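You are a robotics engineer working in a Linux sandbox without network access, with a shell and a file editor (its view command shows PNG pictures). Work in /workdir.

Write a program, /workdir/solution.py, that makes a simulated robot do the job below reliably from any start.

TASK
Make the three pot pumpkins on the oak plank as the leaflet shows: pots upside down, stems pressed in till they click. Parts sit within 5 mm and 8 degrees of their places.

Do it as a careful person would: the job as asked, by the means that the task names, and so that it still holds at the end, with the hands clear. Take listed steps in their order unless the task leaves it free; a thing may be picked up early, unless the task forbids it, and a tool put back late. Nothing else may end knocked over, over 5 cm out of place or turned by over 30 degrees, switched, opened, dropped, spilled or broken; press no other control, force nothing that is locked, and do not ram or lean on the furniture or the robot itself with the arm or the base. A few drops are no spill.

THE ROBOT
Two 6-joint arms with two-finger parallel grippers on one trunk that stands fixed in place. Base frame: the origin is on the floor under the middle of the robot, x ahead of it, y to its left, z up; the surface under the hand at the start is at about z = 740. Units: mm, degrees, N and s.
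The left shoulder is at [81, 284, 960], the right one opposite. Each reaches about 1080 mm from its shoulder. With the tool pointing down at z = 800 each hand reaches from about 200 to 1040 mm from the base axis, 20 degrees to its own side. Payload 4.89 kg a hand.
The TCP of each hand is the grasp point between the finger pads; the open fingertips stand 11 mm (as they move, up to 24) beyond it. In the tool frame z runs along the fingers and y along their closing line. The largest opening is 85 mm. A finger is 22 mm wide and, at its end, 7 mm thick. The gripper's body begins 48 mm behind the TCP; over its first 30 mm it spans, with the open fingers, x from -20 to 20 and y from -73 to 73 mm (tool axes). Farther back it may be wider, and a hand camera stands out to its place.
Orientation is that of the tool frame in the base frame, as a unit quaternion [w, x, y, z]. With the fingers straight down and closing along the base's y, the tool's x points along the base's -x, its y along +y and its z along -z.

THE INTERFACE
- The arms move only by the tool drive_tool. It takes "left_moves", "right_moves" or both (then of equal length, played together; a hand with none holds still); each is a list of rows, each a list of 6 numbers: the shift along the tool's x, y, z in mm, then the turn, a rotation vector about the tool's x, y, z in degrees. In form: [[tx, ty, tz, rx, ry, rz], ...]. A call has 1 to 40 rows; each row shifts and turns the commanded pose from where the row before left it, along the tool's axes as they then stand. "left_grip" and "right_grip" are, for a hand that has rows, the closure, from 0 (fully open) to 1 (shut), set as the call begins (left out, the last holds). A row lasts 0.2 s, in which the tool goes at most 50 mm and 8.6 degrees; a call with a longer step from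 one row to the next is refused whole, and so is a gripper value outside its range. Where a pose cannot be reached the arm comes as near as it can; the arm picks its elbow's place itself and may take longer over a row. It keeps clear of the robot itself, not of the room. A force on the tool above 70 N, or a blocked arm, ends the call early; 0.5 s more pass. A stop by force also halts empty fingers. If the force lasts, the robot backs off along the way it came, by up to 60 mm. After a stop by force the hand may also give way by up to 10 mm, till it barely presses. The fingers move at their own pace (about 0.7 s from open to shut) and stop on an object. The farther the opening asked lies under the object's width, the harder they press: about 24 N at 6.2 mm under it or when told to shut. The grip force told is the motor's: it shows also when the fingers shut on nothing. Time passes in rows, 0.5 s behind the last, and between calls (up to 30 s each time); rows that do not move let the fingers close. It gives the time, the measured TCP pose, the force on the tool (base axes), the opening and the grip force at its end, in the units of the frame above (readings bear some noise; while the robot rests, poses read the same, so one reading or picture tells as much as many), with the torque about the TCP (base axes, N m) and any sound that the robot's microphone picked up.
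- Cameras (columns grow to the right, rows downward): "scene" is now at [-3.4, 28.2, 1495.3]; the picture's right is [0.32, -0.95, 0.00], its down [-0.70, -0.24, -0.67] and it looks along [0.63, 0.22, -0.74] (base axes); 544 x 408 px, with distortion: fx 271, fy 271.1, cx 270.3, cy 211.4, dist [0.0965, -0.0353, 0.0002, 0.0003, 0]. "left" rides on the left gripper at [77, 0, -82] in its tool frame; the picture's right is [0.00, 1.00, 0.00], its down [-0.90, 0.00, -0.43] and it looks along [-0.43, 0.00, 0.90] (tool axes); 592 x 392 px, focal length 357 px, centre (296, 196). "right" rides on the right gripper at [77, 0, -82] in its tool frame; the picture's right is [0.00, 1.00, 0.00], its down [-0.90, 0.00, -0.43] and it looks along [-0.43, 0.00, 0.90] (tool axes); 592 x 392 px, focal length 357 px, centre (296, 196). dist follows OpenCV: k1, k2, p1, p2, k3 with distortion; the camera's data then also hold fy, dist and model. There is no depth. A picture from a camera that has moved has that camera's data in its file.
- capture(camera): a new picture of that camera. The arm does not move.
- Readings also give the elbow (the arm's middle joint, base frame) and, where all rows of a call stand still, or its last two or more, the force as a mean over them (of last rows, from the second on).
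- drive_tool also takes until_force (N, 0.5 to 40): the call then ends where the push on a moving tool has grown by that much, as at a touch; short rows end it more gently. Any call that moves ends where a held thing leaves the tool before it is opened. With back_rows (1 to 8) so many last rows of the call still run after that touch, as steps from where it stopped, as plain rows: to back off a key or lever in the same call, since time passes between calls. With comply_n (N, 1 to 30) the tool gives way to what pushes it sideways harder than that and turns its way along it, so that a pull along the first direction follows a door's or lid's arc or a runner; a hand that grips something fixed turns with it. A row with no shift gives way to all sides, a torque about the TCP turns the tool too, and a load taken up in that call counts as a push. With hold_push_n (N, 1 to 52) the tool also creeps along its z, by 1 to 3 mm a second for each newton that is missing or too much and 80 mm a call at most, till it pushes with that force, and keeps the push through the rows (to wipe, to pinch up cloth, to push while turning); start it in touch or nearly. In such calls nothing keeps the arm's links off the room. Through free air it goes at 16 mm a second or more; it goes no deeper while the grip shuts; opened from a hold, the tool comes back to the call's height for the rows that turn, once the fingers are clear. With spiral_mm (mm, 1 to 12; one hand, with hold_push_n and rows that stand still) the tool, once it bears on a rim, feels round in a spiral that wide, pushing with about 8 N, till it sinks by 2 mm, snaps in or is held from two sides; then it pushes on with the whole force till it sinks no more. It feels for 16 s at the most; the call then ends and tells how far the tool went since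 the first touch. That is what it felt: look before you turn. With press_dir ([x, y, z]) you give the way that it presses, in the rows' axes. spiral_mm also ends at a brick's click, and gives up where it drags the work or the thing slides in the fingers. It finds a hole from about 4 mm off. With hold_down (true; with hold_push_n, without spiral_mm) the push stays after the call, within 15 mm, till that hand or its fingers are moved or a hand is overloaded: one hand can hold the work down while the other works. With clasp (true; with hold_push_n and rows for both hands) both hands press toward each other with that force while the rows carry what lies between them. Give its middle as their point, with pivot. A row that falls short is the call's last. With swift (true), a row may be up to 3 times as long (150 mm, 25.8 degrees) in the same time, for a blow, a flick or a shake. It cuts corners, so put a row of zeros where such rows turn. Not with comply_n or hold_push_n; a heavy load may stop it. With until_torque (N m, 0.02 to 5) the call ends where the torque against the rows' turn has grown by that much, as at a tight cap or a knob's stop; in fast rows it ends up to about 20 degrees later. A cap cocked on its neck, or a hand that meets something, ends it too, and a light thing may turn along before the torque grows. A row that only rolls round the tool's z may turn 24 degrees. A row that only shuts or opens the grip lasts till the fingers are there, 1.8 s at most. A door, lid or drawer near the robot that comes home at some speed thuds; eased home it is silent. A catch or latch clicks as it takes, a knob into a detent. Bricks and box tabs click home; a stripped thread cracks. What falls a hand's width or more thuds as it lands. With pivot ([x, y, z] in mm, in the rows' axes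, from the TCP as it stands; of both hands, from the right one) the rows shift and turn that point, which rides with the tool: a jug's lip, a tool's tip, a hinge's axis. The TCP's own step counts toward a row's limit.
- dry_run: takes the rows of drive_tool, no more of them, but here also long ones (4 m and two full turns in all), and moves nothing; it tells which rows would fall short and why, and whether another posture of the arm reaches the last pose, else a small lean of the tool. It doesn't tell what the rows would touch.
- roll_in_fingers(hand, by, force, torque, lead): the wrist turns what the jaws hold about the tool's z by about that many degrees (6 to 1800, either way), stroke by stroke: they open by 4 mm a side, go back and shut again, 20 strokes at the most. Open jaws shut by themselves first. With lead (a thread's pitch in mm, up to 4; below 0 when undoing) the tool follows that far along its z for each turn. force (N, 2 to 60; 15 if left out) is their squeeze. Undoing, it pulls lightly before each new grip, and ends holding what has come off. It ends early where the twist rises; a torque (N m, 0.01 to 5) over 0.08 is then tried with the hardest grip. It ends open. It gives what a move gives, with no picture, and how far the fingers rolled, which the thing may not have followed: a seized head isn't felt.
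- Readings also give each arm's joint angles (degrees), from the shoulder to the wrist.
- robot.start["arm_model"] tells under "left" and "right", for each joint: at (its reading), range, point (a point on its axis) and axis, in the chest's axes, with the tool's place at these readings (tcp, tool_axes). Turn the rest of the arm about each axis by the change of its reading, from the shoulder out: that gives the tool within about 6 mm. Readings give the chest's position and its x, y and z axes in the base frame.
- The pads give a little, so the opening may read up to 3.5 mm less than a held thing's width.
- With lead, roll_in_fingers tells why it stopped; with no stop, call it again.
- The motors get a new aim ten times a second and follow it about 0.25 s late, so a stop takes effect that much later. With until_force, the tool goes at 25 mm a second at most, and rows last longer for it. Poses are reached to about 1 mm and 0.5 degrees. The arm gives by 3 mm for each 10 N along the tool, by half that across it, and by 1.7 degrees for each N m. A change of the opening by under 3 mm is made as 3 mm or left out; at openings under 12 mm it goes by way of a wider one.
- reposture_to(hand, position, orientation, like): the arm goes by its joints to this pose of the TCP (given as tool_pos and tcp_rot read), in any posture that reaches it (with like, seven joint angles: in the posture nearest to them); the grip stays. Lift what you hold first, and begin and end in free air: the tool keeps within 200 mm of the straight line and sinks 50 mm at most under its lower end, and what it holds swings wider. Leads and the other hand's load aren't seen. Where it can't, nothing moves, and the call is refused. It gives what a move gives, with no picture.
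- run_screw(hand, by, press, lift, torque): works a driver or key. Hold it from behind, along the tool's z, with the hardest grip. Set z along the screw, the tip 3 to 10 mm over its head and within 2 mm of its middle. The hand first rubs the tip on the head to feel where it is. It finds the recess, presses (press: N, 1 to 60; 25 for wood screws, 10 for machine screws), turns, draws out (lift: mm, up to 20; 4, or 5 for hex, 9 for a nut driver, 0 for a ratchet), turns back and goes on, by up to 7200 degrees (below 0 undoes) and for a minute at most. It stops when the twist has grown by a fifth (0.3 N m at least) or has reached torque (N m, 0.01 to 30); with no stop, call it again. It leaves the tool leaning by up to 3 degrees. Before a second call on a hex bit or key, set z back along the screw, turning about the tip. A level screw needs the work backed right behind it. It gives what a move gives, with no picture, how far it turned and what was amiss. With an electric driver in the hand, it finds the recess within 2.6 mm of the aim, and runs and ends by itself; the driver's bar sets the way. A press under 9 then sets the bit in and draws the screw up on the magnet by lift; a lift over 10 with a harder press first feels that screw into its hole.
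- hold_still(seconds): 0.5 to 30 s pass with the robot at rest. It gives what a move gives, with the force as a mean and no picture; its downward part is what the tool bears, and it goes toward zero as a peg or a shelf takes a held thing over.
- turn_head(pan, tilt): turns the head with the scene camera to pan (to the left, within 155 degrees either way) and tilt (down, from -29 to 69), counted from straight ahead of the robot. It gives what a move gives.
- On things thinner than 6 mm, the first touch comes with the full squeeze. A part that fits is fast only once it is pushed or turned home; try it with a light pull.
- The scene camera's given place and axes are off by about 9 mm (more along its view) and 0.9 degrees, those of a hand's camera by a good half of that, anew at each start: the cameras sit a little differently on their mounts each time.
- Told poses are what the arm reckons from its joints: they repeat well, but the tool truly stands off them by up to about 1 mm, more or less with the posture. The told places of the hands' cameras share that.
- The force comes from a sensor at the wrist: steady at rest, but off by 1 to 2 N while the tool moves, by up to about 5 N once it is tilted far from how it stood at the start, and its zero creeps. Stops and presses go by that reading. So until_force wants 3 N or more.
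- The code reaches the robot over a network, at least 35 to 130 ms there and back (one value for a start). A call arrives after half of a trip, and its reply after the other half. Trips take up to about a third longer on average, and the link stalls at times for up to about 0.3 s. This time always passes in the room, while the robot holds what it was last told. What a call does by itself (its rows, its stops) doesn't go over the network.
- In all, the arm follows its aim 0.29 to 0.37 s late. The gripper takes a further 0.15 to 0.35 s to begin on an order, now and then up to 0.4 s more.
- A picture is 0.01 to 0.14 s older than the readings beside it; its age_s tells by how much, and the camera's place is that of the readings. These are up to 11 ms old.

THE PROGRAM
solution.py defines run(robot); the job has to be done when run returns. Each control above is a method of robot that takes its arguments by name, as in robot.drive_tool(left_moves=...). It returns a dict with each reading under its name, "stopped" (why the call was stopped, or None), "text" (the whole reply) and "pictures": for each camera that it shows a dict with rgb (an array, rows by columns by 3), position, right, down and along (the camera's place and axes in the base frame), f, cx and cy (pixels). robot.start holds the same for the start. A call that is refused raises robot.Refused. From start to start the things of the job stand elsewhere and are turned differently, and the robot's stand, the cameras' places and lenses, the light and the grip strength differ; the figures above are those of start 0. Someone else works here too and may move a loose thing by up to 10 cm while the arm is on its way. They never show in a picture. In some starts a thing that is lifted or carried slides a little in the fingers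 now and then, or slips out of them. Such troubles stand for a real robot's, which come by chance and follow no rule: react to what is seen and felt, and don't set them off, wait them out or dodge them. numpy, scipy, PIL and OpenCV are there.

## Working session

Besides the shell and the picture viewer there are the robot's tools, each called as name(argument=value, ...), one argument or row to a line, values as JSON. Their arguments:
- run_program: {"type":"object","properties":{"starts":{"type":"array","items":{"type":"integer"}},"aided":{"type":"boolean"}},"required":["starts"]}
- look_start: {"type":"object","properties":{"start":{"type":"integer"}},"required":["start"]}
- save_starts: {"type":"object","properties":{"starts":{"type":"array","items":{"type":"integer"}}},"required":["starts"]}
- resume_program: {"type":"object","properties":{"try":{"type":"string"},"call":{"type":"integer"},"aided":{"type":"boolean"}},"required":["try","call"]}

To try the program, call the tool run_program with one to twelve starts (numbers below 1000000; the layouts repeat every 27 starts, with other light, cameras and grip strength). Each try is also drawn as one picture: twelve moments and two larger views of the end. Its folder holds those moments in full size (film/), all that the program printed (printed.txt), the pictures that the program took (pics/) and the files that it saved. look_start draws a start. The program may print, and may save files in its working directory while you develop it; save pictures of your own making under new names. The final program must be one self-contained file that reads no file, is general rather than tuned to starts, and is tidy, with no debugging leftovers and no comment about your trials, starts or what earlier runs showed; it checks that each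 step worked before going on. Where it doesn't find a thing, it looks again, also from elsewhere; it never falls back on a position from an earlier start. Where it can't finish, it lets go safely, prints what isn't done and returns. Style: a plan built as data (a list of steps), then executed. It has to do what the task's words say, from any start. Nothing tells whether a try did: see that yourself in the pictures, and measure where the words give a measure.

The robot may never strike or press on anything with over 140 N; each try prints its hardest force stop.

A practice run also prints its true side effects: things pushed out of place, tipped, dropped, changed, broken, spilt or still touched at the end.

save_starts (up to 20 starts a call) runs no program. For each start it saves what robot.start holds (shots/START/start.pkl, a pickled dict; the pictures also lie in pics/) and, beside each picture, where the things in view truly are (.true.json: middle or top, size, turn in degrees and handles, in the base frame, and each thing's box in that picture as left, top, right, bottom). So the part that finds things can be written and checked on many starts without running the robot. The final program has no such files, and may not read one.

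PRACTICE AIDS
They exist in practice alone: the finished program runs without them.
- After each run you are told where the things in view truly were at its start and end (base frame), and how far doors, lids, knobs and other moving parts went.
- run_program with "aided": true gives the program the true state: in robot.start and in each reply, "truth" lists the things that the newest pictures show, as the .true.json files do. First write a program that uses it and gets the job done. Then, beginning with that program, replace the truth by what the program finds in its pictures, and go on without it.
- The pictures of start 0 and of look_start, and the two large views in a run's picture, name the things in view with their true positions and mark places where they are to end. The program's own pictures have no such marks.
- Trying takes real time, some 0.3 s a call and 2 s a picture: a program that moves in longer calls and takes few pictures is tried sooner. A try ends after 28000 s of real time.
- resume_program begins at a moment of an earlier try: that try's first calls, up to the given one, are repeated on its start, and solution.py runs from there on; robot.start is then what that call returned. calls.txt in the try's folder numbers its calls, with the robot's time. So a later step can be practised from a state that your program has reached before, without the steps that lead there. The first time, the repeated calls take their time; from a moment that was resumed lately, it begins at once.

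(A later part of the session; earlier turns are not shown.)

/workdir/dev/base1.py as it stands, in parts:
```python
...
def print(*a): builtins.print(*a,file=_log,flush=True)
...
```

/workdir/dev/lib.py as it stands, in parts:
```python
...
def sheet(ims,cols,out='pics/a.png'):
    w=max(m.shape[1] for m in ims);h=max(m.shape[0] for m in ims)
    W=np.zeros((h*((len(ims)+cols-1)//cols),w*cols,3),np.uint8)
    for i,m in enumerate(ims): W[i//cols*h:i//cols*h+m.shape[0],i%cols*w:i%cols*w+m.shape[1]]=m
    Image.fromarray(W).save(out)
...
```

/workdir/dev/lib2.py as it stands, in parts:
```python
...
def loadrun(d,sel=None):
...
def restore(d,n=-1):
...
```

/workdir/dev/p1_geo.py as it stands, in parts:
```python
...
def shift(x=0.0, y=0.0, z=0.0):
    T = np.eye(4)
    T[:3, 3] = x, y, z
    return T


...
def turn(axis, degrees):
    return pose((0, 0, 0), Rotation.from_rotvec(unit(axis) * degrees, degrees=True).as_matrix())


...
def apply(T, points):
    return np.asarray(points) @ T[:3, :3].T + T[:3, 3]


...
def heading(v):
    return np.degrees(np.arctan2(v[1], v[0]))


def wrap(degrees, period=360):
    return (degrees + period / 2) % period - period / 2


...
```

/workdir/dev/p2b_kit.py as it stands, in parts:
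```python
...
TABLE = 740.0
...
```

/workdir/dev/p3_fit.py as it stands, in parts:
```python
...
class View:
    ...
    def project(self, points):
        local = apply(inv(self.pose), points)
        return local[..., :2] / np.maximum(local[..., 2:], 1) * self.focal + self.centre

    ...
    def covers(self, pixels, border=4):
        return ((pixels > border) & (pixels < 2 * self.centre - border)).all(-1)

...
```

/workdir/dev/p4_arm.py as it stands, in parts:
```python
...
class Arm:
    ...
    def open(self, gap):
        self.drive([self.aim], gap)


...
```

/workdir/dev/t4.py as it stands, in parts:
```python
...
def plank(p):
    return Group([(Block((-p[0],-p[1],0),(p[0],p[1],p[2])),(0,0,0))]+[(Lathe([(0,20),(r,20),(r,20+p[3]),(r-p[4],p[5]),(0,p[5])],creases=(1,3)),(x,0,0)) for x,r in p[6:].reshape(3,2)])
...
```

```bash
cd /workdir && cat dev/p6_plan.py dev/p7_work.py dev/d_notes.py; cat dev/lg.sh
```

```text
# ------------------------------------------------------------- the planner

STAND_OFF, HOVER, ROOMY = 55.0, 30.0, 4.0

# pick and place are poses of the tool; target is the part's pose at place; last tells that it is the goal.
Leg = namedtuple("Leg", "arm grasp pick place target last")


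def resting_places(bench, thing):
    """Free poses on the board in which a part can wait for another grasp."""
    kind, board = thing.kind, bench.board
    poses = [board.spot(spot) @ turn(Z, spin) for spot in kind.stands for spin in range(0, kind.period or 1, 15)]
    on_side = kind.rests[-1]
    if not is_level(on_side, 15):
        up = thing.pose[2, :3]
        on_side = grounded(thing.shape, on_side @ turn(Z, heading(on_side[2]) - heading(up)))
        poses += [board.spot((x, y, BOARD_TOP)) @ turn(Z, azimuth) @ on_side
                  for x in range(-330, 10, 55 if kind.stands else 22) for y in (-35, 20) for azimuth in range(0, 360, 20)]
    others = bench.placed(thing, board)
    return [T for T in poses if nearest(others, apply(T, thing.skin), 30.0).min() > (8 if is_level(T, 15) else 12)]


def crowding(room):
    """The cost of little room; where nothing else will do, the fingers may brush what is near."""
    return np.where(room < -2.5, np.inf, 0.5 * np.maximum(ROOMY - room, 0) + 6 * np.maximum(0.5 - room, 0))


class Planner:
    """Finds the cheapest chain of picks and places that takes a part to one of some goals.

    A node is a station (a pose of the part), an arm, a grasp and a turn of the part that makes no difference.
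    All nodes are priced roughly at once; the room around the whole hand is checked when a chain uses them.
    """
    LEG_COST = 4.0

    def __init__(self, bench, thing, goals):
        self.bench, self.thing = bench, thing
        self.holder = next((arm for arm in bench.arms if arm.held is thing), None)
        self.grasps = list(thing.kind.grasps)
        if self.holder:
            self.grasps.append(self.holder.grasp._replace(tool=inv(self.holder.grip)))
        rests = resting_places(bench, thing)
        self.stations = np.array([thing.pose, *rests, *(T for T, _ in goals)])
        self.endings = np.r_[np.full(1 + len(rests), np.inf), [cost for _, cost in goals]]
        if not goals:
            self.endings[1:] = 0
        seen_turn = np.array([is_level(T, 15) or not thing.kind.period or not goals for T in self.stations])
        self.may_finish = np.where(seen_turn, 0, np.inf)
        self.spins = np.array([turn(Z, spin) for spin in range(0, 360, thing.kind.period or 15)])
        self.tools = self.stations[:, None, None] @ (self.spins @ np.array([g.tool for g in self.grasps])[:, None])
        self.prices, rooms = self.price()
        for tool in thing.failed:
            self.prices[0] += 3 * (abs(self.tools[0] - tool).max(-2) < (0.2, 0.2, 0.2, 8)).all(-1)
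        self.costs = self.prices + crowding(rooms)[:, None]
        self.checked = set()
        if self.holder:
            node = 0, bench.arms.index(self.holder), len(self.grasps) - 1, 0
            self.costs[0], self.costs[node] = np.inf, 0
            self.checked.add(node)

    def price(self):
        """What each node costs by reach, tilt and view, and the room at the corners of its hand."""
        tilt = np.degrees(np.arccos(np.clip(-self.tools[..., 2, 2], -1, 1)))
        sight = np.degrees(np.arcsin(self.tools[..., 2, :3] @ unit(MOUNT[:3, 3])))
        upright = (tilt < 78) & (sight > -25)
        tools = self.tools[upright]
        strain, rooms = np.full((len(self.bench.arms), *tilt.shape), np.inf), np.zeros(tilt.shape)
        for arm, own in zip(self.bench.arms, strain):
            own[upright] = np.max([arm.strain(T) for T in (tools, tools @ shift(z=-STAND_OFF), shift(z=HOVER) @ tools)], 0)
        corners = np.array([hand_corners(round(grasp.width), round(grasp.opening)) for grasp in self.grasps])
        solids = self.bench.placed(self.thing) + self.bench.surroundings
        for station, usable in enumerate(np.isfinite(strain.min(0))):
            tools, points = self.tools[station][usable], corners[usable.nonzero()[0]]
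            points = points @ tools[:, :3, :3].transpose(0, 2, 1) + tools[:, None, :3, 3]
            rooms[station][usable] = nearest(solids, points, ROOMY).min(1)
        return np.moveaxis(strain + (tilt / 50) ** 2 + np.maximum(1 - sight / 35, 0) ** 2, 0, 1), rooms

    def room(self, node):
        """The least room of the hand while it comes to a grasp, shuts and lifts."""
        station, side, grasp, spin = node
        arm, tool, grasp = self.bench.arms[side], self.tools[station, grasp, spin], self.grasps[grasp]
        others = self.bench.obstacles(arm, self.thing)
        every = others + [(self.thing.shape, self.stations[station])]
        backed = np.array([tool @ shift(z=-back) for back in (0, 12, 28, STAND_OFF)])
        lifted = np.array([shift(z=rise) @ tool for rise in (0, 12, HOVER)])
        least = np.inf
        for tools, gap, solids in ((lifted[:1], grasp.width, others), (backed, grasp.opening, every),
                                   (lifted[1:], grasp.width, others), (backed[-1:], WIDEST, every)):
            if least > -2.5:
                least = min(least, arm.room(tools, gap, solids).min())
        return least

    def cheapest(self, costs):
        """The cheapest chain of up to four legs, as (station, arm, grasp) at each pick and place."""
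        extra = self.LEG_COST + np.array([grasp.cost for grasp in self.grasps])
        stations = np.arange(len(costs))

        def leg_from(totals):
            picks = totals[:, None, None] + costs
            places = (picks.min(0) + extra + costs).reshape(len(costs), -1)
            sides, grasps = np.unravel_index(places.argmin(1), costs.shape[1:])
            return places.min(1), np.c_[picks.argmin(0)[sides, grasps], stations, sides, grasps]

        totals, legs, winner = np.where(stations == 0, 0, np.inf), [], (np.inf, None)
        while len(legs) < 4 and totals.min() + self.LEG_COST < winner[0]:
            ends, last = leg_from(totals + self.may_finish)
            chain = [last[(ends + self.endings).argmin()]]
            for earlier in legs[::-1]:
                chain.insert(0, earlier[chain[0][0]])
            winner = min(winner, ((ends + self.endings).min(), chain), key=lambda pair: pair[0])
            totals, earlier = leg_from(totals)
            totals[0] = np.inf
            totals[np.isfinite(self.endings)] = np.inf
            legs.append(earlier)
        return winner[1]

    def legs(self):
        costs = self.costs.min(-1)
        while chain := self.cheapest(costs):
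            nodes = [(station, side, grasp, self.costs[station, side, grasp].argmin())
                     for pick, place, side, grasp in chain for station in (pick, place)]
            fresh = [node for node in nodes if node not in self.checked]
            if not fresh:
                note("plan", self.thing.name, len(self.checked), [(n[0], "LR"[n[1]], n[2], round(float(self.costs[n]), 1), round(float(self.room(n)), 1), round(angle(self.tools[n[0], n[2], n[3]][:3, 2], -Z))) for n in np.array(nodes).tolist() for n in [tuple(n)]])  # DEV
                return [self.leg(pick, place) for pick, place in zip(nodes[::2], nodes[1::2])]
            for node in fresh:
                self.checked.add(node)
                self.costs[node] = self.prices[node] + crowding(self.room(node))
                costs[node[:3]] = self.costs[node[:3]].min()
        raise Stuck(f"no grasp takes the {self.thing.name} to its place")

    def leg(self, pick, place):
        first, second = (self.tools[station, grasp, spin] for station, _, grasp, spin in (pick, place))
        target = second @ inv(first) @ self.stations[pick[0]]
        return Leg(self.bench.arms[pick[1]], self.grasps[pick[2]], first, second, target, self.endings[place[0]] < np.inf)


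# ---------------------------------------------------------------- the work

# boss: counted from the plank's end with the largest one; turn: of the part against the plank.
Step = namedtuple("Step", "action part boss turn", defaults=(0,))

PLAN = [
    Step("stack", "large pot", 0),
    Step("stack", "middle pot", 1),
    Step("stack", "little pot", 2),
    Step("stack", "first collar", 0),
    Step("stack", "second collar", 1),
    Step("stack", "third collar", 2),
    Step("stack", "green leaf", 0, turn=150),
    Step("stack", "yellow leaf", 1, turn=200),
    Step("stack", "red leaf", 2, turn=165),
    Step("plug", "birch stem", 0),
    Step("plug", "cork stem", 1),
    Step("plug", "knob stem", 2),
]
ATTEMPTS = 10


class Builder:
    """Carries out the steps of the plan, each till the cameras confirm it."""

    def __init__(self, robot):
        self.bench = Bench(robot)
        self.stacks = [[] for _ in BOSS_SPOTS]
        self.clicked = set()

    def support(self, step):
        """The thing that decides where a part belongs: its pot, or for a pot the plank."""
        stack = self.stacks[step.boss]
        return stack[0] if stack else self.bench.plank

    def goal(self, step):
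        stack = self.stacks[step.boss]
        T = self.bench.plank.spot(BOSS_SPOTS[step.boss]) @ shift(z=sum(thing.kind.top for thing in stack))
        T[:2, 3] = stack[0].pose[:2, 3] if stack else T[:2, 3]
        return T @ turn(Z, step.turn)

    def sits(self, step):
        thing = self.bench.things[step.part]
        off = inv(self.goal(step)) @ thing.pose
        twisted = abs(wrap(heading(off[:, 0]), thing.kind.period)) if thing.kind.period else 0
        note("sits?", step.part, off[:3, 3], round(angle(off[:3, 2], Z), 1), round(twisted, 1))  # DEV
        return norm(off[:2, 3]) < 2.3 and abs(off[2, 3]) < 2.5 and angle(off[:3, 2], Z) < 5 and twisted < 4.5

    def confirm(self, thing, view):
        """Checks in one view that a thing is still where it was, and refines its pose."""
        result = self.bench.settle(thing, thing.pose, [view], 1.5, spin=1.5)
        note_fit("confirm", thing, result)  # DEV
        if result.points > 25:
            if result.merit < 0.7 * SURE or norm(result.pose[:3, 3] - thing.pose[:3, 3]) > 5:
                return False
            thing.pose = result.pose
        return True

    def check_hold(self, arm, view):
        """Measures how the part sits in the fingers; gives how far its base has slid."""
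        thing, before = arm.held, arm.grip
        tip = shift(z=fingertip(arm.grasp.width) - 5)

        def tried(move):
            guess = view.tool @ move @ before
            return self.bench.judge(thing, guess, [view], (2.5, 0.7, 2.5, 1.5, 6, 1.5), view.tool[:3, :3], 6)

        result = tried(np.eye(4))
        note_fit("hold", thing, result, inv(view.tool) @ result.pose @ inv(before))  # DEV
        if result.merit < SURE:
            result = best(tried(shift(x, 0, z) @ tip @ turn(Y, swing) @ inv(tip))
                          for x, z, swing in itertools.product((-7, 0, 7), (-7, 0, 7), (-20, 0, 20)))
            note_fit("hold wide", thing, result, inv(view.tool) @ result.pose @ inv(before))  # DEV
        if result.merit > 0.7 * SURE and result.points > 15:
            arm.grip = inv(view.tool) @ result.pose
        return norm(arm.grip[:3, 3] - before[:3, 3]) + 0.5 * angle(arm.grip[:3, 2], before[:3, 2])

    def withdraw(self, arm, opening):
        """Opens the fingers and takes the hand back along them."""
        arm.held = None
        arm.open(opening)
        arm.slide(arm.aim @ shift(z=-STAND_OFF), 8)

    def pick(self, thing, leg):
        bench, arm, grasp = self.bench, leg.arm, leg.grasp
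        relative = inv(thing.pose) @ leg.pick
        bench.travel(arm, leg.pick @ shift(z=-STAND_OFF), WIDEST)
        if not self.confirm(thing, bench.capture(arm)):
            raise Mishap(f"the {thing.name} is not where it was")
        tool = thing.pose @ relative
        arm.slide(tool @ shift(z=-STAND_OFF + 2), gap=grasp.opening)
        arm.open(grasp.opening)
        reached = arm.drive(np.r_[straight(arm.aim, tool @ shift(z=-9), 9)[1:], straight(tool @ shift(z=-9), tool, 5)[1:]],
                            until_force=6) or norm(arm.tool[:3, 3] - tool[:3, 3]) < 2
        if reached:
            arm.open(0)
        if not reached or not -5 < arm.gap - grasp.width < 3:
            thing.failed.append(tool)
            self.withdraw(arm, min(grasp.opening + 4, WIDEST))
            raise Mishap(f"the fingers missed the {thing.name}")
        arm.held, arm.grasp = thing, grasp._replace(width=min(arm.gap + 1, WIDEST))
        arm.grip = inv(arm.tool) @ thing.pose
        arm.grip[1, 3] = (inv(tool) @ thing.pose)[1, 3]
        arm.slide(shift(z=HOVER) @ arm.aim, 6)
        self.check_hold(arm, bench.capture(arm))

    def hover(self, thing, leg, support):
        """Brings a part over its target and looks at both; gives the target, or None if the part has slid."""
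        bench, arm = self.bench, leg.arm
        relative = inv(support.pose) @ leg.target
        bench.travel(arm, shift(z=HOVER) @ leg.place)
        view = bench.capture(arm)
        if self.check_hold(arm, view) > 4:
            return None
        if not self.confirm(support, view):
            raise Mishap(f"the {support.name} is not where it was")
        spin = wrap(heading(support.pose[:, 0]) - heading((leg.target @ inv(relative))[:, 0]))
        return pose((support.pose @ relative)[:3, 3], (turn(Z, spin * bool(support.kind.period)) @ leg.target)[:3, :3])

    def lower(self, arm, target, beyond, force=4.0):
        """Lowers the held part to its target and a little beyond, till it touches; gives how high it then is."""
        tool = target @ inv(arm.grip)
        free = max(8.0, 3 - arm.held.shape.box[0, 2])
        arm.slide(shift(z=max(HOVER - 4, free)) @ tool, 6)
        tool = shift(*(arm.aim - arm.tool)[:3, 3]) @ tool
        heights = np.r_[np.arange(HOVER - 8, free, -4.0), np.linspace(free, -beyond, int((free + beyond) / 1.2) + 1)]
        arm.drive([shift(z=height) @ tool for height in heights], until_force=force)
        return (arm.tool @ arm.grip - target)[2, 3]

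    def set_down(self, arm, target):
        thing = arm.held
        height = self.lower(arm, target, 0.5 if isinstance(thing.shape, Sheet) else 2.0)
        note("lowered", thing.name, round(height, 1))  # DEV
        if height > 3:
            arm.slide(shift(z=HOVER - height) @ arm.aim, 6)
            raise Mishap(f"the {thing.name} met something on its way down")
        thing.pose = target
        self.withdraw(arm, arm.grasp.opening)

    def press_home(self, arm, target):
        thing = arm.held
        height = self.lower(arm, target, 0.0, 5.0)
        note("inserted", thing.name, round(height, 1))  # DEV
        if height > 12:
            arm.slide(shift(z=HOVER - height) @ arm.aim, 6)
            raise Mishap(f"the {thing.name} missed its hole")
        for _ in range(8):
            arm.slide(shift(z=-1.5) @ arm.aim, 0.75)
            note("press", (arm.tool @ arm.grip - target)[:3, 3], arm.reading["text"][-300:].replace("\n", " | "))  # DEV
            if "click" in arm.reading["text"] or abs(arm.reading[arm.name + "_contact_force"][2]) > 35:
                break
        thing.pose = target
        self.clicked.add(thing)
        self.withdraw(arm, arm.grasp.opening)

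    def move(self, step, finish, drops):
        """Takes a part one leg nearer to its goal."""
        bench = self.bench
        thing = bench.things[step.part]
        goals = [(shift(z=drop) @ self.goal(step), 0.4 * drop) for drop in drops]
        self.pick(thing, Planner(bench, thing, goals).legs()[0])
        for _ in range(4):
            leg = Planner(bench, thing, goals).legs()[0]
            try:
                target = self.hover(thing, leg, self.support(step) if leg.last and goals else bench.board)
                if target is not None:
                    (finish if leg.last and goals else self.set_down)(leg.arm, target)
                    return
            except Mishap as mishap:
                note("mishap", mishap)  # DEV
                if not leg.arm.held:
                    raise
                goals = []
        raise Stuck(f"the {thing.name} could not be set down")

    def carry_out(self, step, finish, drops):
        bench = self.bench
        thing = bench.things[step.part]
        bench.find(self.support(step))
        for _ in range(ATTEMPTS):
            try:
                self.move(step, finish, drops)
            except Mishap as mishap:
                note("mishap", mishap)  # DEV
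                bench.find(self.support(step))
            bench.find(thing)
            if self.sits(step) or thing in self.clicked:
                self.stacks[step.boss].append(thing)
                return
        raise Stuck(f"the {thing.name} did not come to sit in its place")

    def stack(self, step):
        self.carry_out(step, self.set_down, (0, 2, 4) if self.stacks[step.boss] else (0,))

    def plug(self, step):
        self.carry_out(step, self.press_home, (0,))

    def clear_hands(self):
        for arm in self.bench.arms:
            if not arm.at_home:
                self.bench.travel(arm, arm.home)


def run(robot):
    robot = Counted(robot)  # DEV
    builder, done = Builder(robot), 0
    try:
        builder.bench.survey()
        for step in PLAN:
            note("STEP", step, "call", _T["calls"])  # DEV
            getattr(builder, step.action)(step)
            done += 1
    except (Stuck, Mishap) as trouble:
        print(f"Stopped: {trouble}. Not done: {', '.join(step.part for step in PLAN[done:])}.")
    builder.clear_hands()

import pickle, time, builtins
np.set_printoptions(precision=1, suppress=True, linewidth=200)
_LOG = open('log.txt', 'w')
_T = {'truth': {}, 'calls': 0, 't0': time.time()}
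def note(*a): builtins.print(*a, file=_LOG, flush=True)
_TN={'plank':'oak display plank','board':'pumpkin parts board','large pot':'large pumpkin pot','middle pot':'middle pumpkin pot','little pot':'little pumpkin pot','green leaf':'green maple leaf','yellow leaf':'yellow maple leaf','red leaf':'red maple leaf','birch stem':'birch twig stem','cork stem':'cork stem','knob stem':'green knob stem'}
def note_fit(what, thing, r, change=None):
    s = f"{what} {thing.name} m={r.merit:.2f} n={r.points}"
    if r.pose is not None:
        c = apply(r.pose, thing.shape.box.mean(0) + (1.2 * X if 'birch' in thing.name else 0)); s += f" at {c} tilt {angle(r.pose[:3,2],Z):.0f} yaw {heading(r.pose[:,0]):.0f}"
        ts = _T['truth'].get(_TN.get(thing.name, 'burlap collar'))
        if ts:
            t = min(ts, key=lambda t: norm(c - t['centre'])); s += f" ERR {c - t['centre']} true tilt {t['tilt']} yaw {t['yaw']}"
    if change is not None: s += f" change {untwist(change)}"
    note(s)
def note_drive(arm, way, options):
    o = arm.reading; h = arm.name
    extra = [l for l in o['text'].split('\n') if not l.startswith(('left', 'right', 'clock', 'chest', 'head', 'stopped', 'truth'))]
    note(f"  d{_T['calls']} t={o['clock']} {h[0]} n={len(way)-1} to {way[-1][:3,3]} err {np.array(o[h+'_tool_pos'])-way[-1][:3,3]} F {o[h+'_contact_force']} gap {o[h+'_finger_gap']} {o[h+'_grasp_force']}",
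         {k[-5:]: round(v, 2) if isinstance(v, float) else v for k, v in options.items()}, (o['stopped'] or '')[:90], extra or '')
def note_view(bench, view):
    n = _T['views'] = _T.get('views', -1) + 1; o = _T['capture']
    for t in o.get('truth') or []: _T['truth'][t['name']] = [t] if t['name'] != 'burlap collar' else [u for u in o['truth'] if u['name'] == t['name']]
    pickle.dump(dict(picture=o['pictures'][view.arm.name], arm=view.arm.name, gap=view.gap, truth=o.get('truth'), correction=view.arm.correction,
                     held=view.arm.held and view.arm.held.name, grip=view.arm.grip, poses={k: t.pose for k, t in bench.things.items()}), open(f'v{n:03d}.pkl', 'wb'))
    note(f"  v{n} call {_T['calls']} real {time.time()-_T['t0']:.0f}")
class Counted:
    def __init__(s, robot): s.r = robot; s.start = robot.start; s.Refused = robot.Refused
    def __getattr__(s, k):
        def call(**a):
            o = getattr(s.r, k)(**a); _T['calls'] += 1; _T[k] = o
            return o
        return call
#!/bin/bash
# lg.sh run start from-pattern lines [d]  : compact log
f=/workdir/runs/$1_start$2/log.txt
sed -n "/$3/,\$p" $f | grep -v "^    try" | if [ "$5" = d ]; then cat; else grep -v "^  d[0-9]" ; fi | awk '/^  v[0-9]/{v=$1;next}{print (v?v" ":"")$0; v=""}' | sed -E 's/ +/ /g; s/\[ /[/g; s/ \]/]/g; s/true tilt/T/; s/stopped in row/STOP/; s/the force on the tool changed by as much.*//; s/'"'"'//g' | cut -c1-190 | head -$4
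```

```bash
cd /workdir && ls runs | tail; dev/lg.sh 012 43 'STEP.*birch' 120; cat dev/ov.py; cat dev/lib2.py
```

```text
010_start52
010_start53
011_start27
011_start34
011_start46
011_start49
012_start27
012_start34
012_start43
012_start53
STEP Step(action=plug, part=birch stem, boss=0, turn=0) call 314
v102 measure large pot m=0.50 n=375 at [796.4 177. 799.4] tilt 0 yaw -45 ERR [-0.6 0. 0.4] T 0 yaw -48.0
plan birch stem 117 [(0, R, 355, 3.1, 0.3, 20), (6, R, 355, 4.2, 6.8, 75), (6, L, 0, 0.0, 7.8, 0), (325, L, 0, 0.0, 7.8, 0)]
v103 confirm birch stem m=0.32 n=121 at [678.5 -316.1 749.3] tilt 95 yaw 104 ERR [-1.5 -1.1 0.3] T 93 yaw 104.0
v104 hold birch stem m=0.15 n=80 at [678.5 -316.6 779.6] tilt 94 yaw 107 ERR [-1.5 -0.6 0.6] T 91 yaw 107.0 change [-0.9 -1.3 -0.5 -0.9 0.9 -3.1]
hold wide birch stem m=0.16 n=70 at [670.7 -318.1 783.6] tilt 91 yaw 106 ERR [-9.3 -2.1 4.6] T 91 yaw 107.0 change [4.3 -1.1 -7.2 -1. 3.4 -2.9]
plan birch stem 68 [(0, R, 1152, 0.0, 0.1, 19), (256, R, 1152, 0.8, 2.6, 15), (256, R, 347, 1.3, 2.6, 30), (7, R, 347, 1.4, 7.0, 60), (7, L, 0, 0.0, 7.8, 0), (325, L, 0, 0.0, 7.8, 0)]
v105 hold birch stem m=0.16 n=77 at [579.7 155.2 790.] tilt 88 yaw -117 ERR [1.7 -1.8 1.] T 87 yaw -117.0 change [-0.6 -1.6 -1.4 -1.3 1.8 -4.3]
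hold wide birch stem m=0.19 n=91 at [579.3 156. 792.4] tilt 99 yaw -116 ERR [1.3 -1. 3.4] T 87 yaw -117.0 change [2.1 -1.9 -1.9 -1. -8.7 -2.9]
confirm board m=0.00 n=0 at [616.7 100.3 755.3] tilt 0 yaw -92 ERR [-0.3 0.3 0.3] T 0 yaw -92.0
lowered birch stem 0.7
v107 measure birch stem m=0.53 n=253 at [581.7 159.7 757.5] tilt 92 yaw -117 ERR [-0.3 0.7 -0.5] T 93 yaw -116.0
sits? birch stem [10.7 -224.2 -91.] 92.3 27.1
plan birch stem 21 [(0, R, 301, 2.2, 1.1, 32), (8, R, 301, 1.4, 7.0, 60), (8, L, 0, 0.0, 7.8, 0), (325, L, 0, 0.0, 7.8, 0)]
v108 confirm birch stem m=0.16 n=103 at [582. 158.7 758.1] tilt 93 yaw -117 ERR [0. -0.3 0.1] T 93 yaw -116.0
mishap the birch stem is not where it was
v110 measure large pot m=0.49 n=382 at [796.3 177. 799.5] tilt 0 yaw -45 ERR [-0.7 -0. 0.5] T 0 yaw -48.0
v112 measure birch stem m=0.52 n=253 at [581.7 159.7 757.6] tilt 93 yaw -117 ERR [-0.3 0.7 -0.4] T 93 yaw -116.0
sits? birch stem [10.7 -224.2 -90.8] 92.6 27.2
plan birch stem 21 [(0, R, 301, 2.2, 1.1, 33), (8, R, 301, 1.4, 7.0, 60), (8, L, 0, 0.0, 7.8, 0), (325, L, 0, 0.0, 7.8, 0)]
v113 confirm birch stem m=0.15 n=101 at [581.7 158.6 758.1] tilt 93 yaw -117 ERR [-0.3 -0.4 0.1] T 93 yaw -116.0
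mishap the birch stem is not where it was
v115 measure large pot m=0.50 n=374 at [796.3 177.1 799.4] tilt 0 yaw -45 ERR [-0.7 0.1 0.4] T 0 yaw -48.0
v117 measure birch stem m=0.52 n=255 at [581.4 159.7 757.5] tilt 93 yaw -117 ERR [-0.6 0.7 -0.5] T 93 yaw -116.0
sits? birch stem [10.8 -224.4 -91.] 92.6 26.9
plan birch stem 21 [(0, R, 301, 3.1, 0.4, 33), (8, R, 301, 1.4, 7.0, 60), (8, L, 0, 0.0, 7.8, 0), (325, L, 0, 0.0, 7.8, 0)]
v118 confirm birch stem m=0.15 n=101 at [581.7 158.7 758.] tilt 94 yaw -116 ERR [-0.3 -0.3 -0.] T 93 yaw -116.0
mishap the birch stem is not where it was
v120 measure large pot m=0.48 n=385 at [796.3 177. 799.6] tilt 0 yaw -45 ERR [-0.7 -0. 0.6] T 0 yaw -48.0
v122 measure birch stem m=0.53 n=256 at [581.6 159.6 757.5] tilt 93 yaw -117 ERR [-0.4 0.6 -0.5] T 93 yaw -116.0
sits? birch stem [10.8 -224.2 -91.] 92.7 26.9
plan birch stem 75 [(0, L, 301, 6.5, -0.1, 33), (24, L, 301, 1.4, 7.0, 60), (24, L, 0, 0.0, 7.8, 0), (325, L, 0, 0.0, 7.8, 0)]
v123 confirm birch stem m=0.15 n=102 at [582.2 159.7 758.] tilt 94 yaw -116 ERR [0.2 0.7 0.] T 93 yaw -116.0
mishap the birch stem is not where it was
v125 measure large pot m=0.49 n=367 at [796.3 177. 799.3] tilt 0 yaw -45 ERR [-0.7 -0. 0.3] T 0 yaw -48.0
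v127 measure birch stem m=0.52 n=255 at [581.6 159.4 757.9] tilt 91 yaw -118 ERR [-0.4 0.4 -0.1] T 93 yaw -116.0
sits? birch stem [11. -224.2 -90.4] 91.3 27.8
plan birch stem 23 [(0, R, 255, 1.9, 1.7, 31), (9, R, 255, 1.4, 7.0, 60), (9, L, 0, 0.0, 7.8, 0), (325, L, 0, 0.0, 7.8, 0)]
v128 confirm birch stem m=0.15 n=102 at [581.6 158.6 758.3] tilt 92 yaw -118 ERR [-0.4 -0.4 0.3] T 93 yaw -116.0
mishap the birch stem is not where it was
v130 measure large pot m=0.49 n=374 at [796.4 176.9 799.2] tilt 0 yaw -45 ERR [-0.6 -0.1 0.2] T 0 yaw -48.0
v132 measure birch stem m=0.50 n=257 at [581.5 159.7 757.8] tilt 93 yaw -117 ERR [-0.5 0.7 -0.2] T 93 yaw -116.0
sits? birch stem [10.7 -224.4 -90.6] 92.6 27.2
plan birch stem 21 [(0, R, 301, 2.1, 1.5, 33), (8, R, 301, 1.4, 7.0, 60), (8, L, 0, 0.0, 7.8, 0), (325, L, 0, 0.0, 7.8, 0)]
v133 confirm birch stem m=0.15 n=102 at [581.8 158.8 758.1] tilt 93 yaw -117 ERR [-0.2 -0.2 0.1] T 93 yaw -116.0
mishap the birch stem is not where it was
v135 measure large pot m=0.47 n=377 at [796.4 176.9 799.1] tilt 0 yaw -45 ERR [-0.6 -0.1 0.1] T 0 yaw -48.0
v137 measure birch stem m=0.51 n=253 at [581.5 159.7 757.5] tilt 92 yaw -117 ERR [-0.5 0.7 -0.5] T 93 yaw -116.0
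sits? birch stem [10.6 -224.5 -91.] 92.4 27.1
plan birch stem 21 [(0, R, 301, 2.1, 1.3, 32), (8, R, 301, 1.4, 7.0, 60), (8, L, 0, 0.0, 7.8, 0), (325, L, 0, 0.0, 7.8, 0)]
v138 confirm birch stem m=0.14 n=101 at [581.5 158.7 758.] tilt 93 yaw -117 ERR [-0.5 -0.3 0.] T 93 yaw -116.0
mishap the birch stem is not where it was
v140 measure large pot m=0.49 n=374 at [796.5 177.1 799.1] tilt 0 yaw -45 ERR [-0.5 0.1 0.1] T 0 yaw -48.0
v142 measure birch stem m=0.52 n=254 at [581.7 159.7 757.6] tilt 93 yaw -117 ERR [-0.3 0.7 -0.4] T 93 yaw -116.0
sits? birch stem [10.8 -224.3 -90.9] 92.7 27.0
plan birch stem 21 [(0, R, 301, 2.5, 0.6, 33), (8, R, 301, 1.4, 7.0, 60), (8, L, 0, 0.0, 7.8, 0), (325, L, 0, 0.0, 7.8, 0)]
v143 confirm birch stem m=0.14 n=101 at [581.9 158.8 758.] tilt 94 yaw -116 ERR [-0.1 -0.2 0.] T 93 yaw -116.0
mishap the birch stem is not where it was
v145 measure large pot m=0.49 n=369 at [796.4 177. 799.4] tilt 0 yaw -45 ERR [-0.6 -0. 0.4] T 0 yaw -48.0
v147 measure birch stem m=0.53 n=252 at [581.6 159.6 757.7] tilt 93 yaw -117 ERR [-0.4 0.6 -0.3] T 93 yaw -116.0
sits? birch stem [10.8 -224.3 -90.7] 92.9 27.1
plan birch stem 21 [(0, R, 301, 2.4, 0.9, 33), (8, R, 301, 1.4, 7.0, 60), (8, L, 0, 0.0, 7.8, 0), (325, L, 0, 0.0, 7.8, 0)]
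v148 confirm birch stem m=0.14 n=100 at [581.9 158.8 758.] tilt 93 yaw -116 ERR [-0.1 -0.2 0.] T 93 yaw -116.0
mishap the birch stem is not where it was
v150 measure large pot m=0.48 n=371 at [796.4 177.1 799.2] tilt 0 yaw -45 ERR [-0.6 0.1 0.2] T 0 yaw -48.0
v152 measure birch stem m=0.54 n=253 at [581.5 159.6 757.6] tilt 93 yaw -117 ERR [-0.5 0.6 -0.4] T 93 yaw -116.0
sits? birch stem [10.9 -224.3 -90.9] 92.9 27.0
# ov.py run:start:view:thing ...  overlay of the believed pose (held or placed)
exec(open('dev/lib2.py').read())
import sys
ims=[]; full='-f' in sys.argv
for a in sys.argv[1:]:
    if a[0]=='-': continue
    run,st,n,k=a.split(':'); b,arm,v=restore(f'runs/{run}_start{st}',int(n)); th=[t for t in b.things.values() if t.name.startswith(k)][0]
    T=v.tool@arm.grip if arm.held is th else th.pose
    sol=b.placed(th)+([(arm.held.shape,v.tool@arm.grip)] if arm.held not in (None,th) else [])
    if T is None: im=v.rgb.copy()
    elif full:
        im=v.rgb.copy()
        for p in v.outline(th.shape,T,sol,4)[1]: cv2.circle(im,tuple(np.int32(p*16)),14,(0,255,255),-1,cv2.LINE_AA,4)
    else: im=overlay(v,[(th.shape,T)],size=400,pad=30,solids=sol,step=2.5)
    if T is not None:
        print(a,'agree',round(agreement(th.kind,T,[v],sol),2),[(c,len(ch),round(float(norm(np.median(ch,0))),2),round(heading(np.median(ch,0)))) for c,p in th.kind.colours for ch in [sample(v.chroma,v.project(apply(T,p)))[v.sees(apply(T,p),sol)]] if len(ch)])
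    cv2.putText(im,a,(4,14),0,.45,(255,0,255)); ims.append(im)
sheet(ims,2 if full else 3)
import glob,os
PARTS_=sorted(os.path.basename(f)[:-3] for f in glob.glob('/workdir/dev/p[1-9]*.py')); exec(open('/workdir/dev/lib.py').read())
def note(*a): print(*a)
TN={'oak display plank':'plank','pumpkin parts board':'board','large pumpkin pot':'large pot','middle pumpkin pot':'middle pot','little pumpkin pot':'little pot','green maple leaf':'green leaf','yellow maple leaf':'yellow leaf','red maple leaf':'red leaf','birch twig stem':'birch stem','cork stem':'cork stem','green knob stem':'knob stem'}
class DA:
    def __init__(s,name): s.name=name; s.correction=np.eye(4); s.gap=85; s.held=None; s.cast=np.zeros(2)
def loadrun(d,sel=None):
    arms={h:DA(h) for h in ('left','right')}; V={}
    for f in sorted(glob.glob(d+'/v*.pkl')):
        n=int(f[-7:-4])
        if sel is not None and n not in sel: continue
        o=pickle.load(open(f,'rb')); a=arms[o['arm']]; a.gap=o['gap']; a.correction=o['correction']; a.cast=o.get('cast',a.cast); v=View(o['picture'],a); v.o=o; v.n=n; V[n]=v
    if os.path.exists(d+'/he.pkl'):
        for h,c in pickle.load(open(d+'/he.pkl','rb')).items(): arms[h].correction=c
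    return (list(V.values()) if sel is None else V),arms
def truth(V):
    out={}
    for v in V:
        for t in v.o['truth'] or []:
            if t['name'] in TN: out[TN[t['name']]]=t
    return out
SURV=sorted(glob.glob('/workdir/runs/010_*'))
def restore(d,n=-1):
    f=sorted(glob.glob(d+'/v*.pkl'))[n]; o=pickle.load(open(f,'rb')); st=int(d.split('start')[1])
    class R: start=pickle.load(open(f'shots/{st%27}/start.pkl','rb'))
    b=Bench(R)
    for k,T in o['poses'].items(): b.things[k].pose=T
    b.fence()
    for a in b.arms: a.aim=a.home
    arm=b.arms[o['arm']=='right']; arm.correction=o['correction']; arm.reading=dict(arm.reading); arm.reading[arm.name+'_finger_gap']=o['gap']
    v=View(o['picture'],arm); v.o=o; arm.aim=v.tool
    q=Rotation.from_matrix(v.tool[:3,:3]).as_quat(); arm.reading[arm.name+'_tool_pos']=v.tool[:3,3]; arm.reading[arm.name+'_tcp_rot']=[q[3],*q[:3]]
    if o['held']: arm.held=b.things[o['held']]; arm.grip=o['grip']; arm.grasp=Grasp(inv(arm.grip),o['gap']+1,min(o['gap']+17,85),0)
    return b,arm,v
```

View /workdir/start0/pics/000_scene.png

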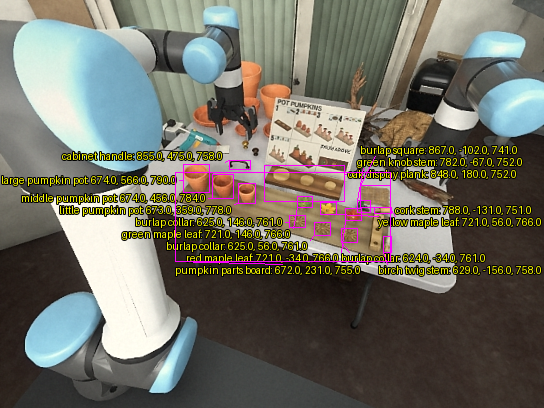

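```bash
cd /workdir && ls -t pics | head -50; ls *.png 2>/dev/null; grep -h "real" runs/012_start53/log.txt | tail -1; cat dev/lib.py | head -40
```

```text
a.png
b.png
c.png
  v163 call 539 real 2315
import glob,pickle,time,os
from PIL import Image, ImageDraw
for _f in PARTS_: exec(compile(open(f'/workdir/dev/{_f}.py').read(),_f,'exec'),globals())
np.set_printoptions(precision=2,suppress=True,linewidth=170)
HE=pickle.load(open('/workdir/dev/he.pkl','rb'))
class Cam0:
    def __init__(s,x,gap=85): s.correction=twist(x[:6]); s.gap=gap; s.held=None
def loadv(run,n,start=0):
    o=pickle.load(open(glob.glob(f'runs/{run}_start{start}/cap{n:02d}*.pkl')[0],'rb')); h,p=list(o['pictures'].items())[0]
    return View(p,Cam0(HE[start,h],o['state'][h+'_finger_gap'] if 'state' in o else 85))
def overlay(v,items,size=420,pad=15,solids=(),step=1.5):
    px=[v.outline(s,T,solids,step)[1] for s,T in items]; a=np.vstack(px)
    if len(a)==0: a=np.array([[0,0],[592,392.]])
    c=(a.min(0)+a.max(0))/2; k=size/(np.ptp(a,axis=0).max()+2*pad)
    M=np.array([[k,0,size/2-k*c[0]],[0,k,size/2-k*c[1]]])
    im=cv2.warpAffine(v.rgb,M,(size,size),flags=cv2.INTER_CUBIC)
    for p in a: cv2.circle(im,tuple(np.int32((p*k+M[:,2])*16)),18,(0,255,255),-1,cv2.LINE_AA,4)
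    return im
def sheet(ims,cols,out='pics/a.png'):
    w=max(m.shape[1] for m in ims);h=max(m.shape[0] for m in ims)
    W=np.zeros((h*((len(ims)+cols-1)//cols),w*cols,3),np.uint8)
    for i,m in enumerate(ims): W[i//cols*h:i//cols*h+m.shape[0],i%cols*w:i%cols*w+m.shape[1]]=m
    Image.fromarray(W).save(out)
def rect(v,O,U,V,u0,u1,v0,v1,s,grid=5):
    u,w=np.meshgrid(u0+(np.arange((u1-u0)*s)+.5)/s,v1-(np.arange((v1-v0)*s)+.5)/s)
    q=v.project(np.array(O)+u[...,None]*unit(U)+w[...,None]*unit(V)).astype('f')
    im=Image.fromarray(cv2.remap(v.rgb,q[...,0],q[...,1],cv2.INTER_CUBIC)); d=ImageDraw.Draw(im)
    for a in range(int(np.ceil(u0/grid))*grid,u1,grid):
        for b in range(int(np.ceil(v0/grid))*grid,v1+1,grid):
            x,y=(a-u0)*s,(v1-b)*s; r=1 if (a%(2*grid) or b%(2*grid)) else 3
            d.line([x-r,y,x+r,y],fill=(0,255,255)); d.line([x,y-r,x,y+r],fill=(0,255,255))
        if a%(2*grid)==0: d.text(((a-u0)*s+2,2),str(a),fill=(255,0,255))
    for b in range(int(np.ceil(v0/(2*grid)))*2*grid,v1,2*grid): d.text((2,(v1-b)*s),str(b),fill=(255,0,255))
    return np.array(im)
def boxes_on(v,group,T):
    im=cv2.resize(v.rgb,None,fx=2,fy=2,interpolation=cv2.INTER_CUBIC)
    im=np.uint8(255*(im/255.)**.6)
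    for s,o in group.members:
        c=np.array(list(itertools.product(*s.box.T)))+o; p=v.project(apply(T,c))*2+.5
        for i in range(8):
```

```bash
cd /workdir && cat > dev/t16.py <<'E'
exec(open('dev/lib2.py').read())
d='runs/012_start53'
best_=[]
b,arm,v=restore(d,30)
P=b.plank.pose
ahead = shift(*P[:2, 3], TABLE) @ turn(Z, wrap(heading(P[:3, 1]), 180))
c=apply(ahead@shift(60)@turn(Y,32),(0,0,150))
V,_=loadrun(d,range(0,20))
for n,v in V.items():
    pts=apply(ahead@shift(60)@turn(Y,32),[(0,y,z) for y in (-150,0,150) for z in (20,130,260)])
    best_.append((v.covers(v.project(pts)).sum(),n))
print(sorted(best_)[::-1][:5])
ims=[cv2.resize(V[n].rgb,None,fx=1.6,fy=1.6,interpolation=cv2.INTER_CUBIC) for _,n in sorted(best_)[::-1][:2]]
sheet(ims,1)
E
OMP_NUM_THREADS=1 python3 dev/t16.py
```

```text
[(np.int64(6), 19), (np.int64(6), 18), (np.int64(3), 11), (np.int64(3), 4), (np.int64(3), 1)]
```

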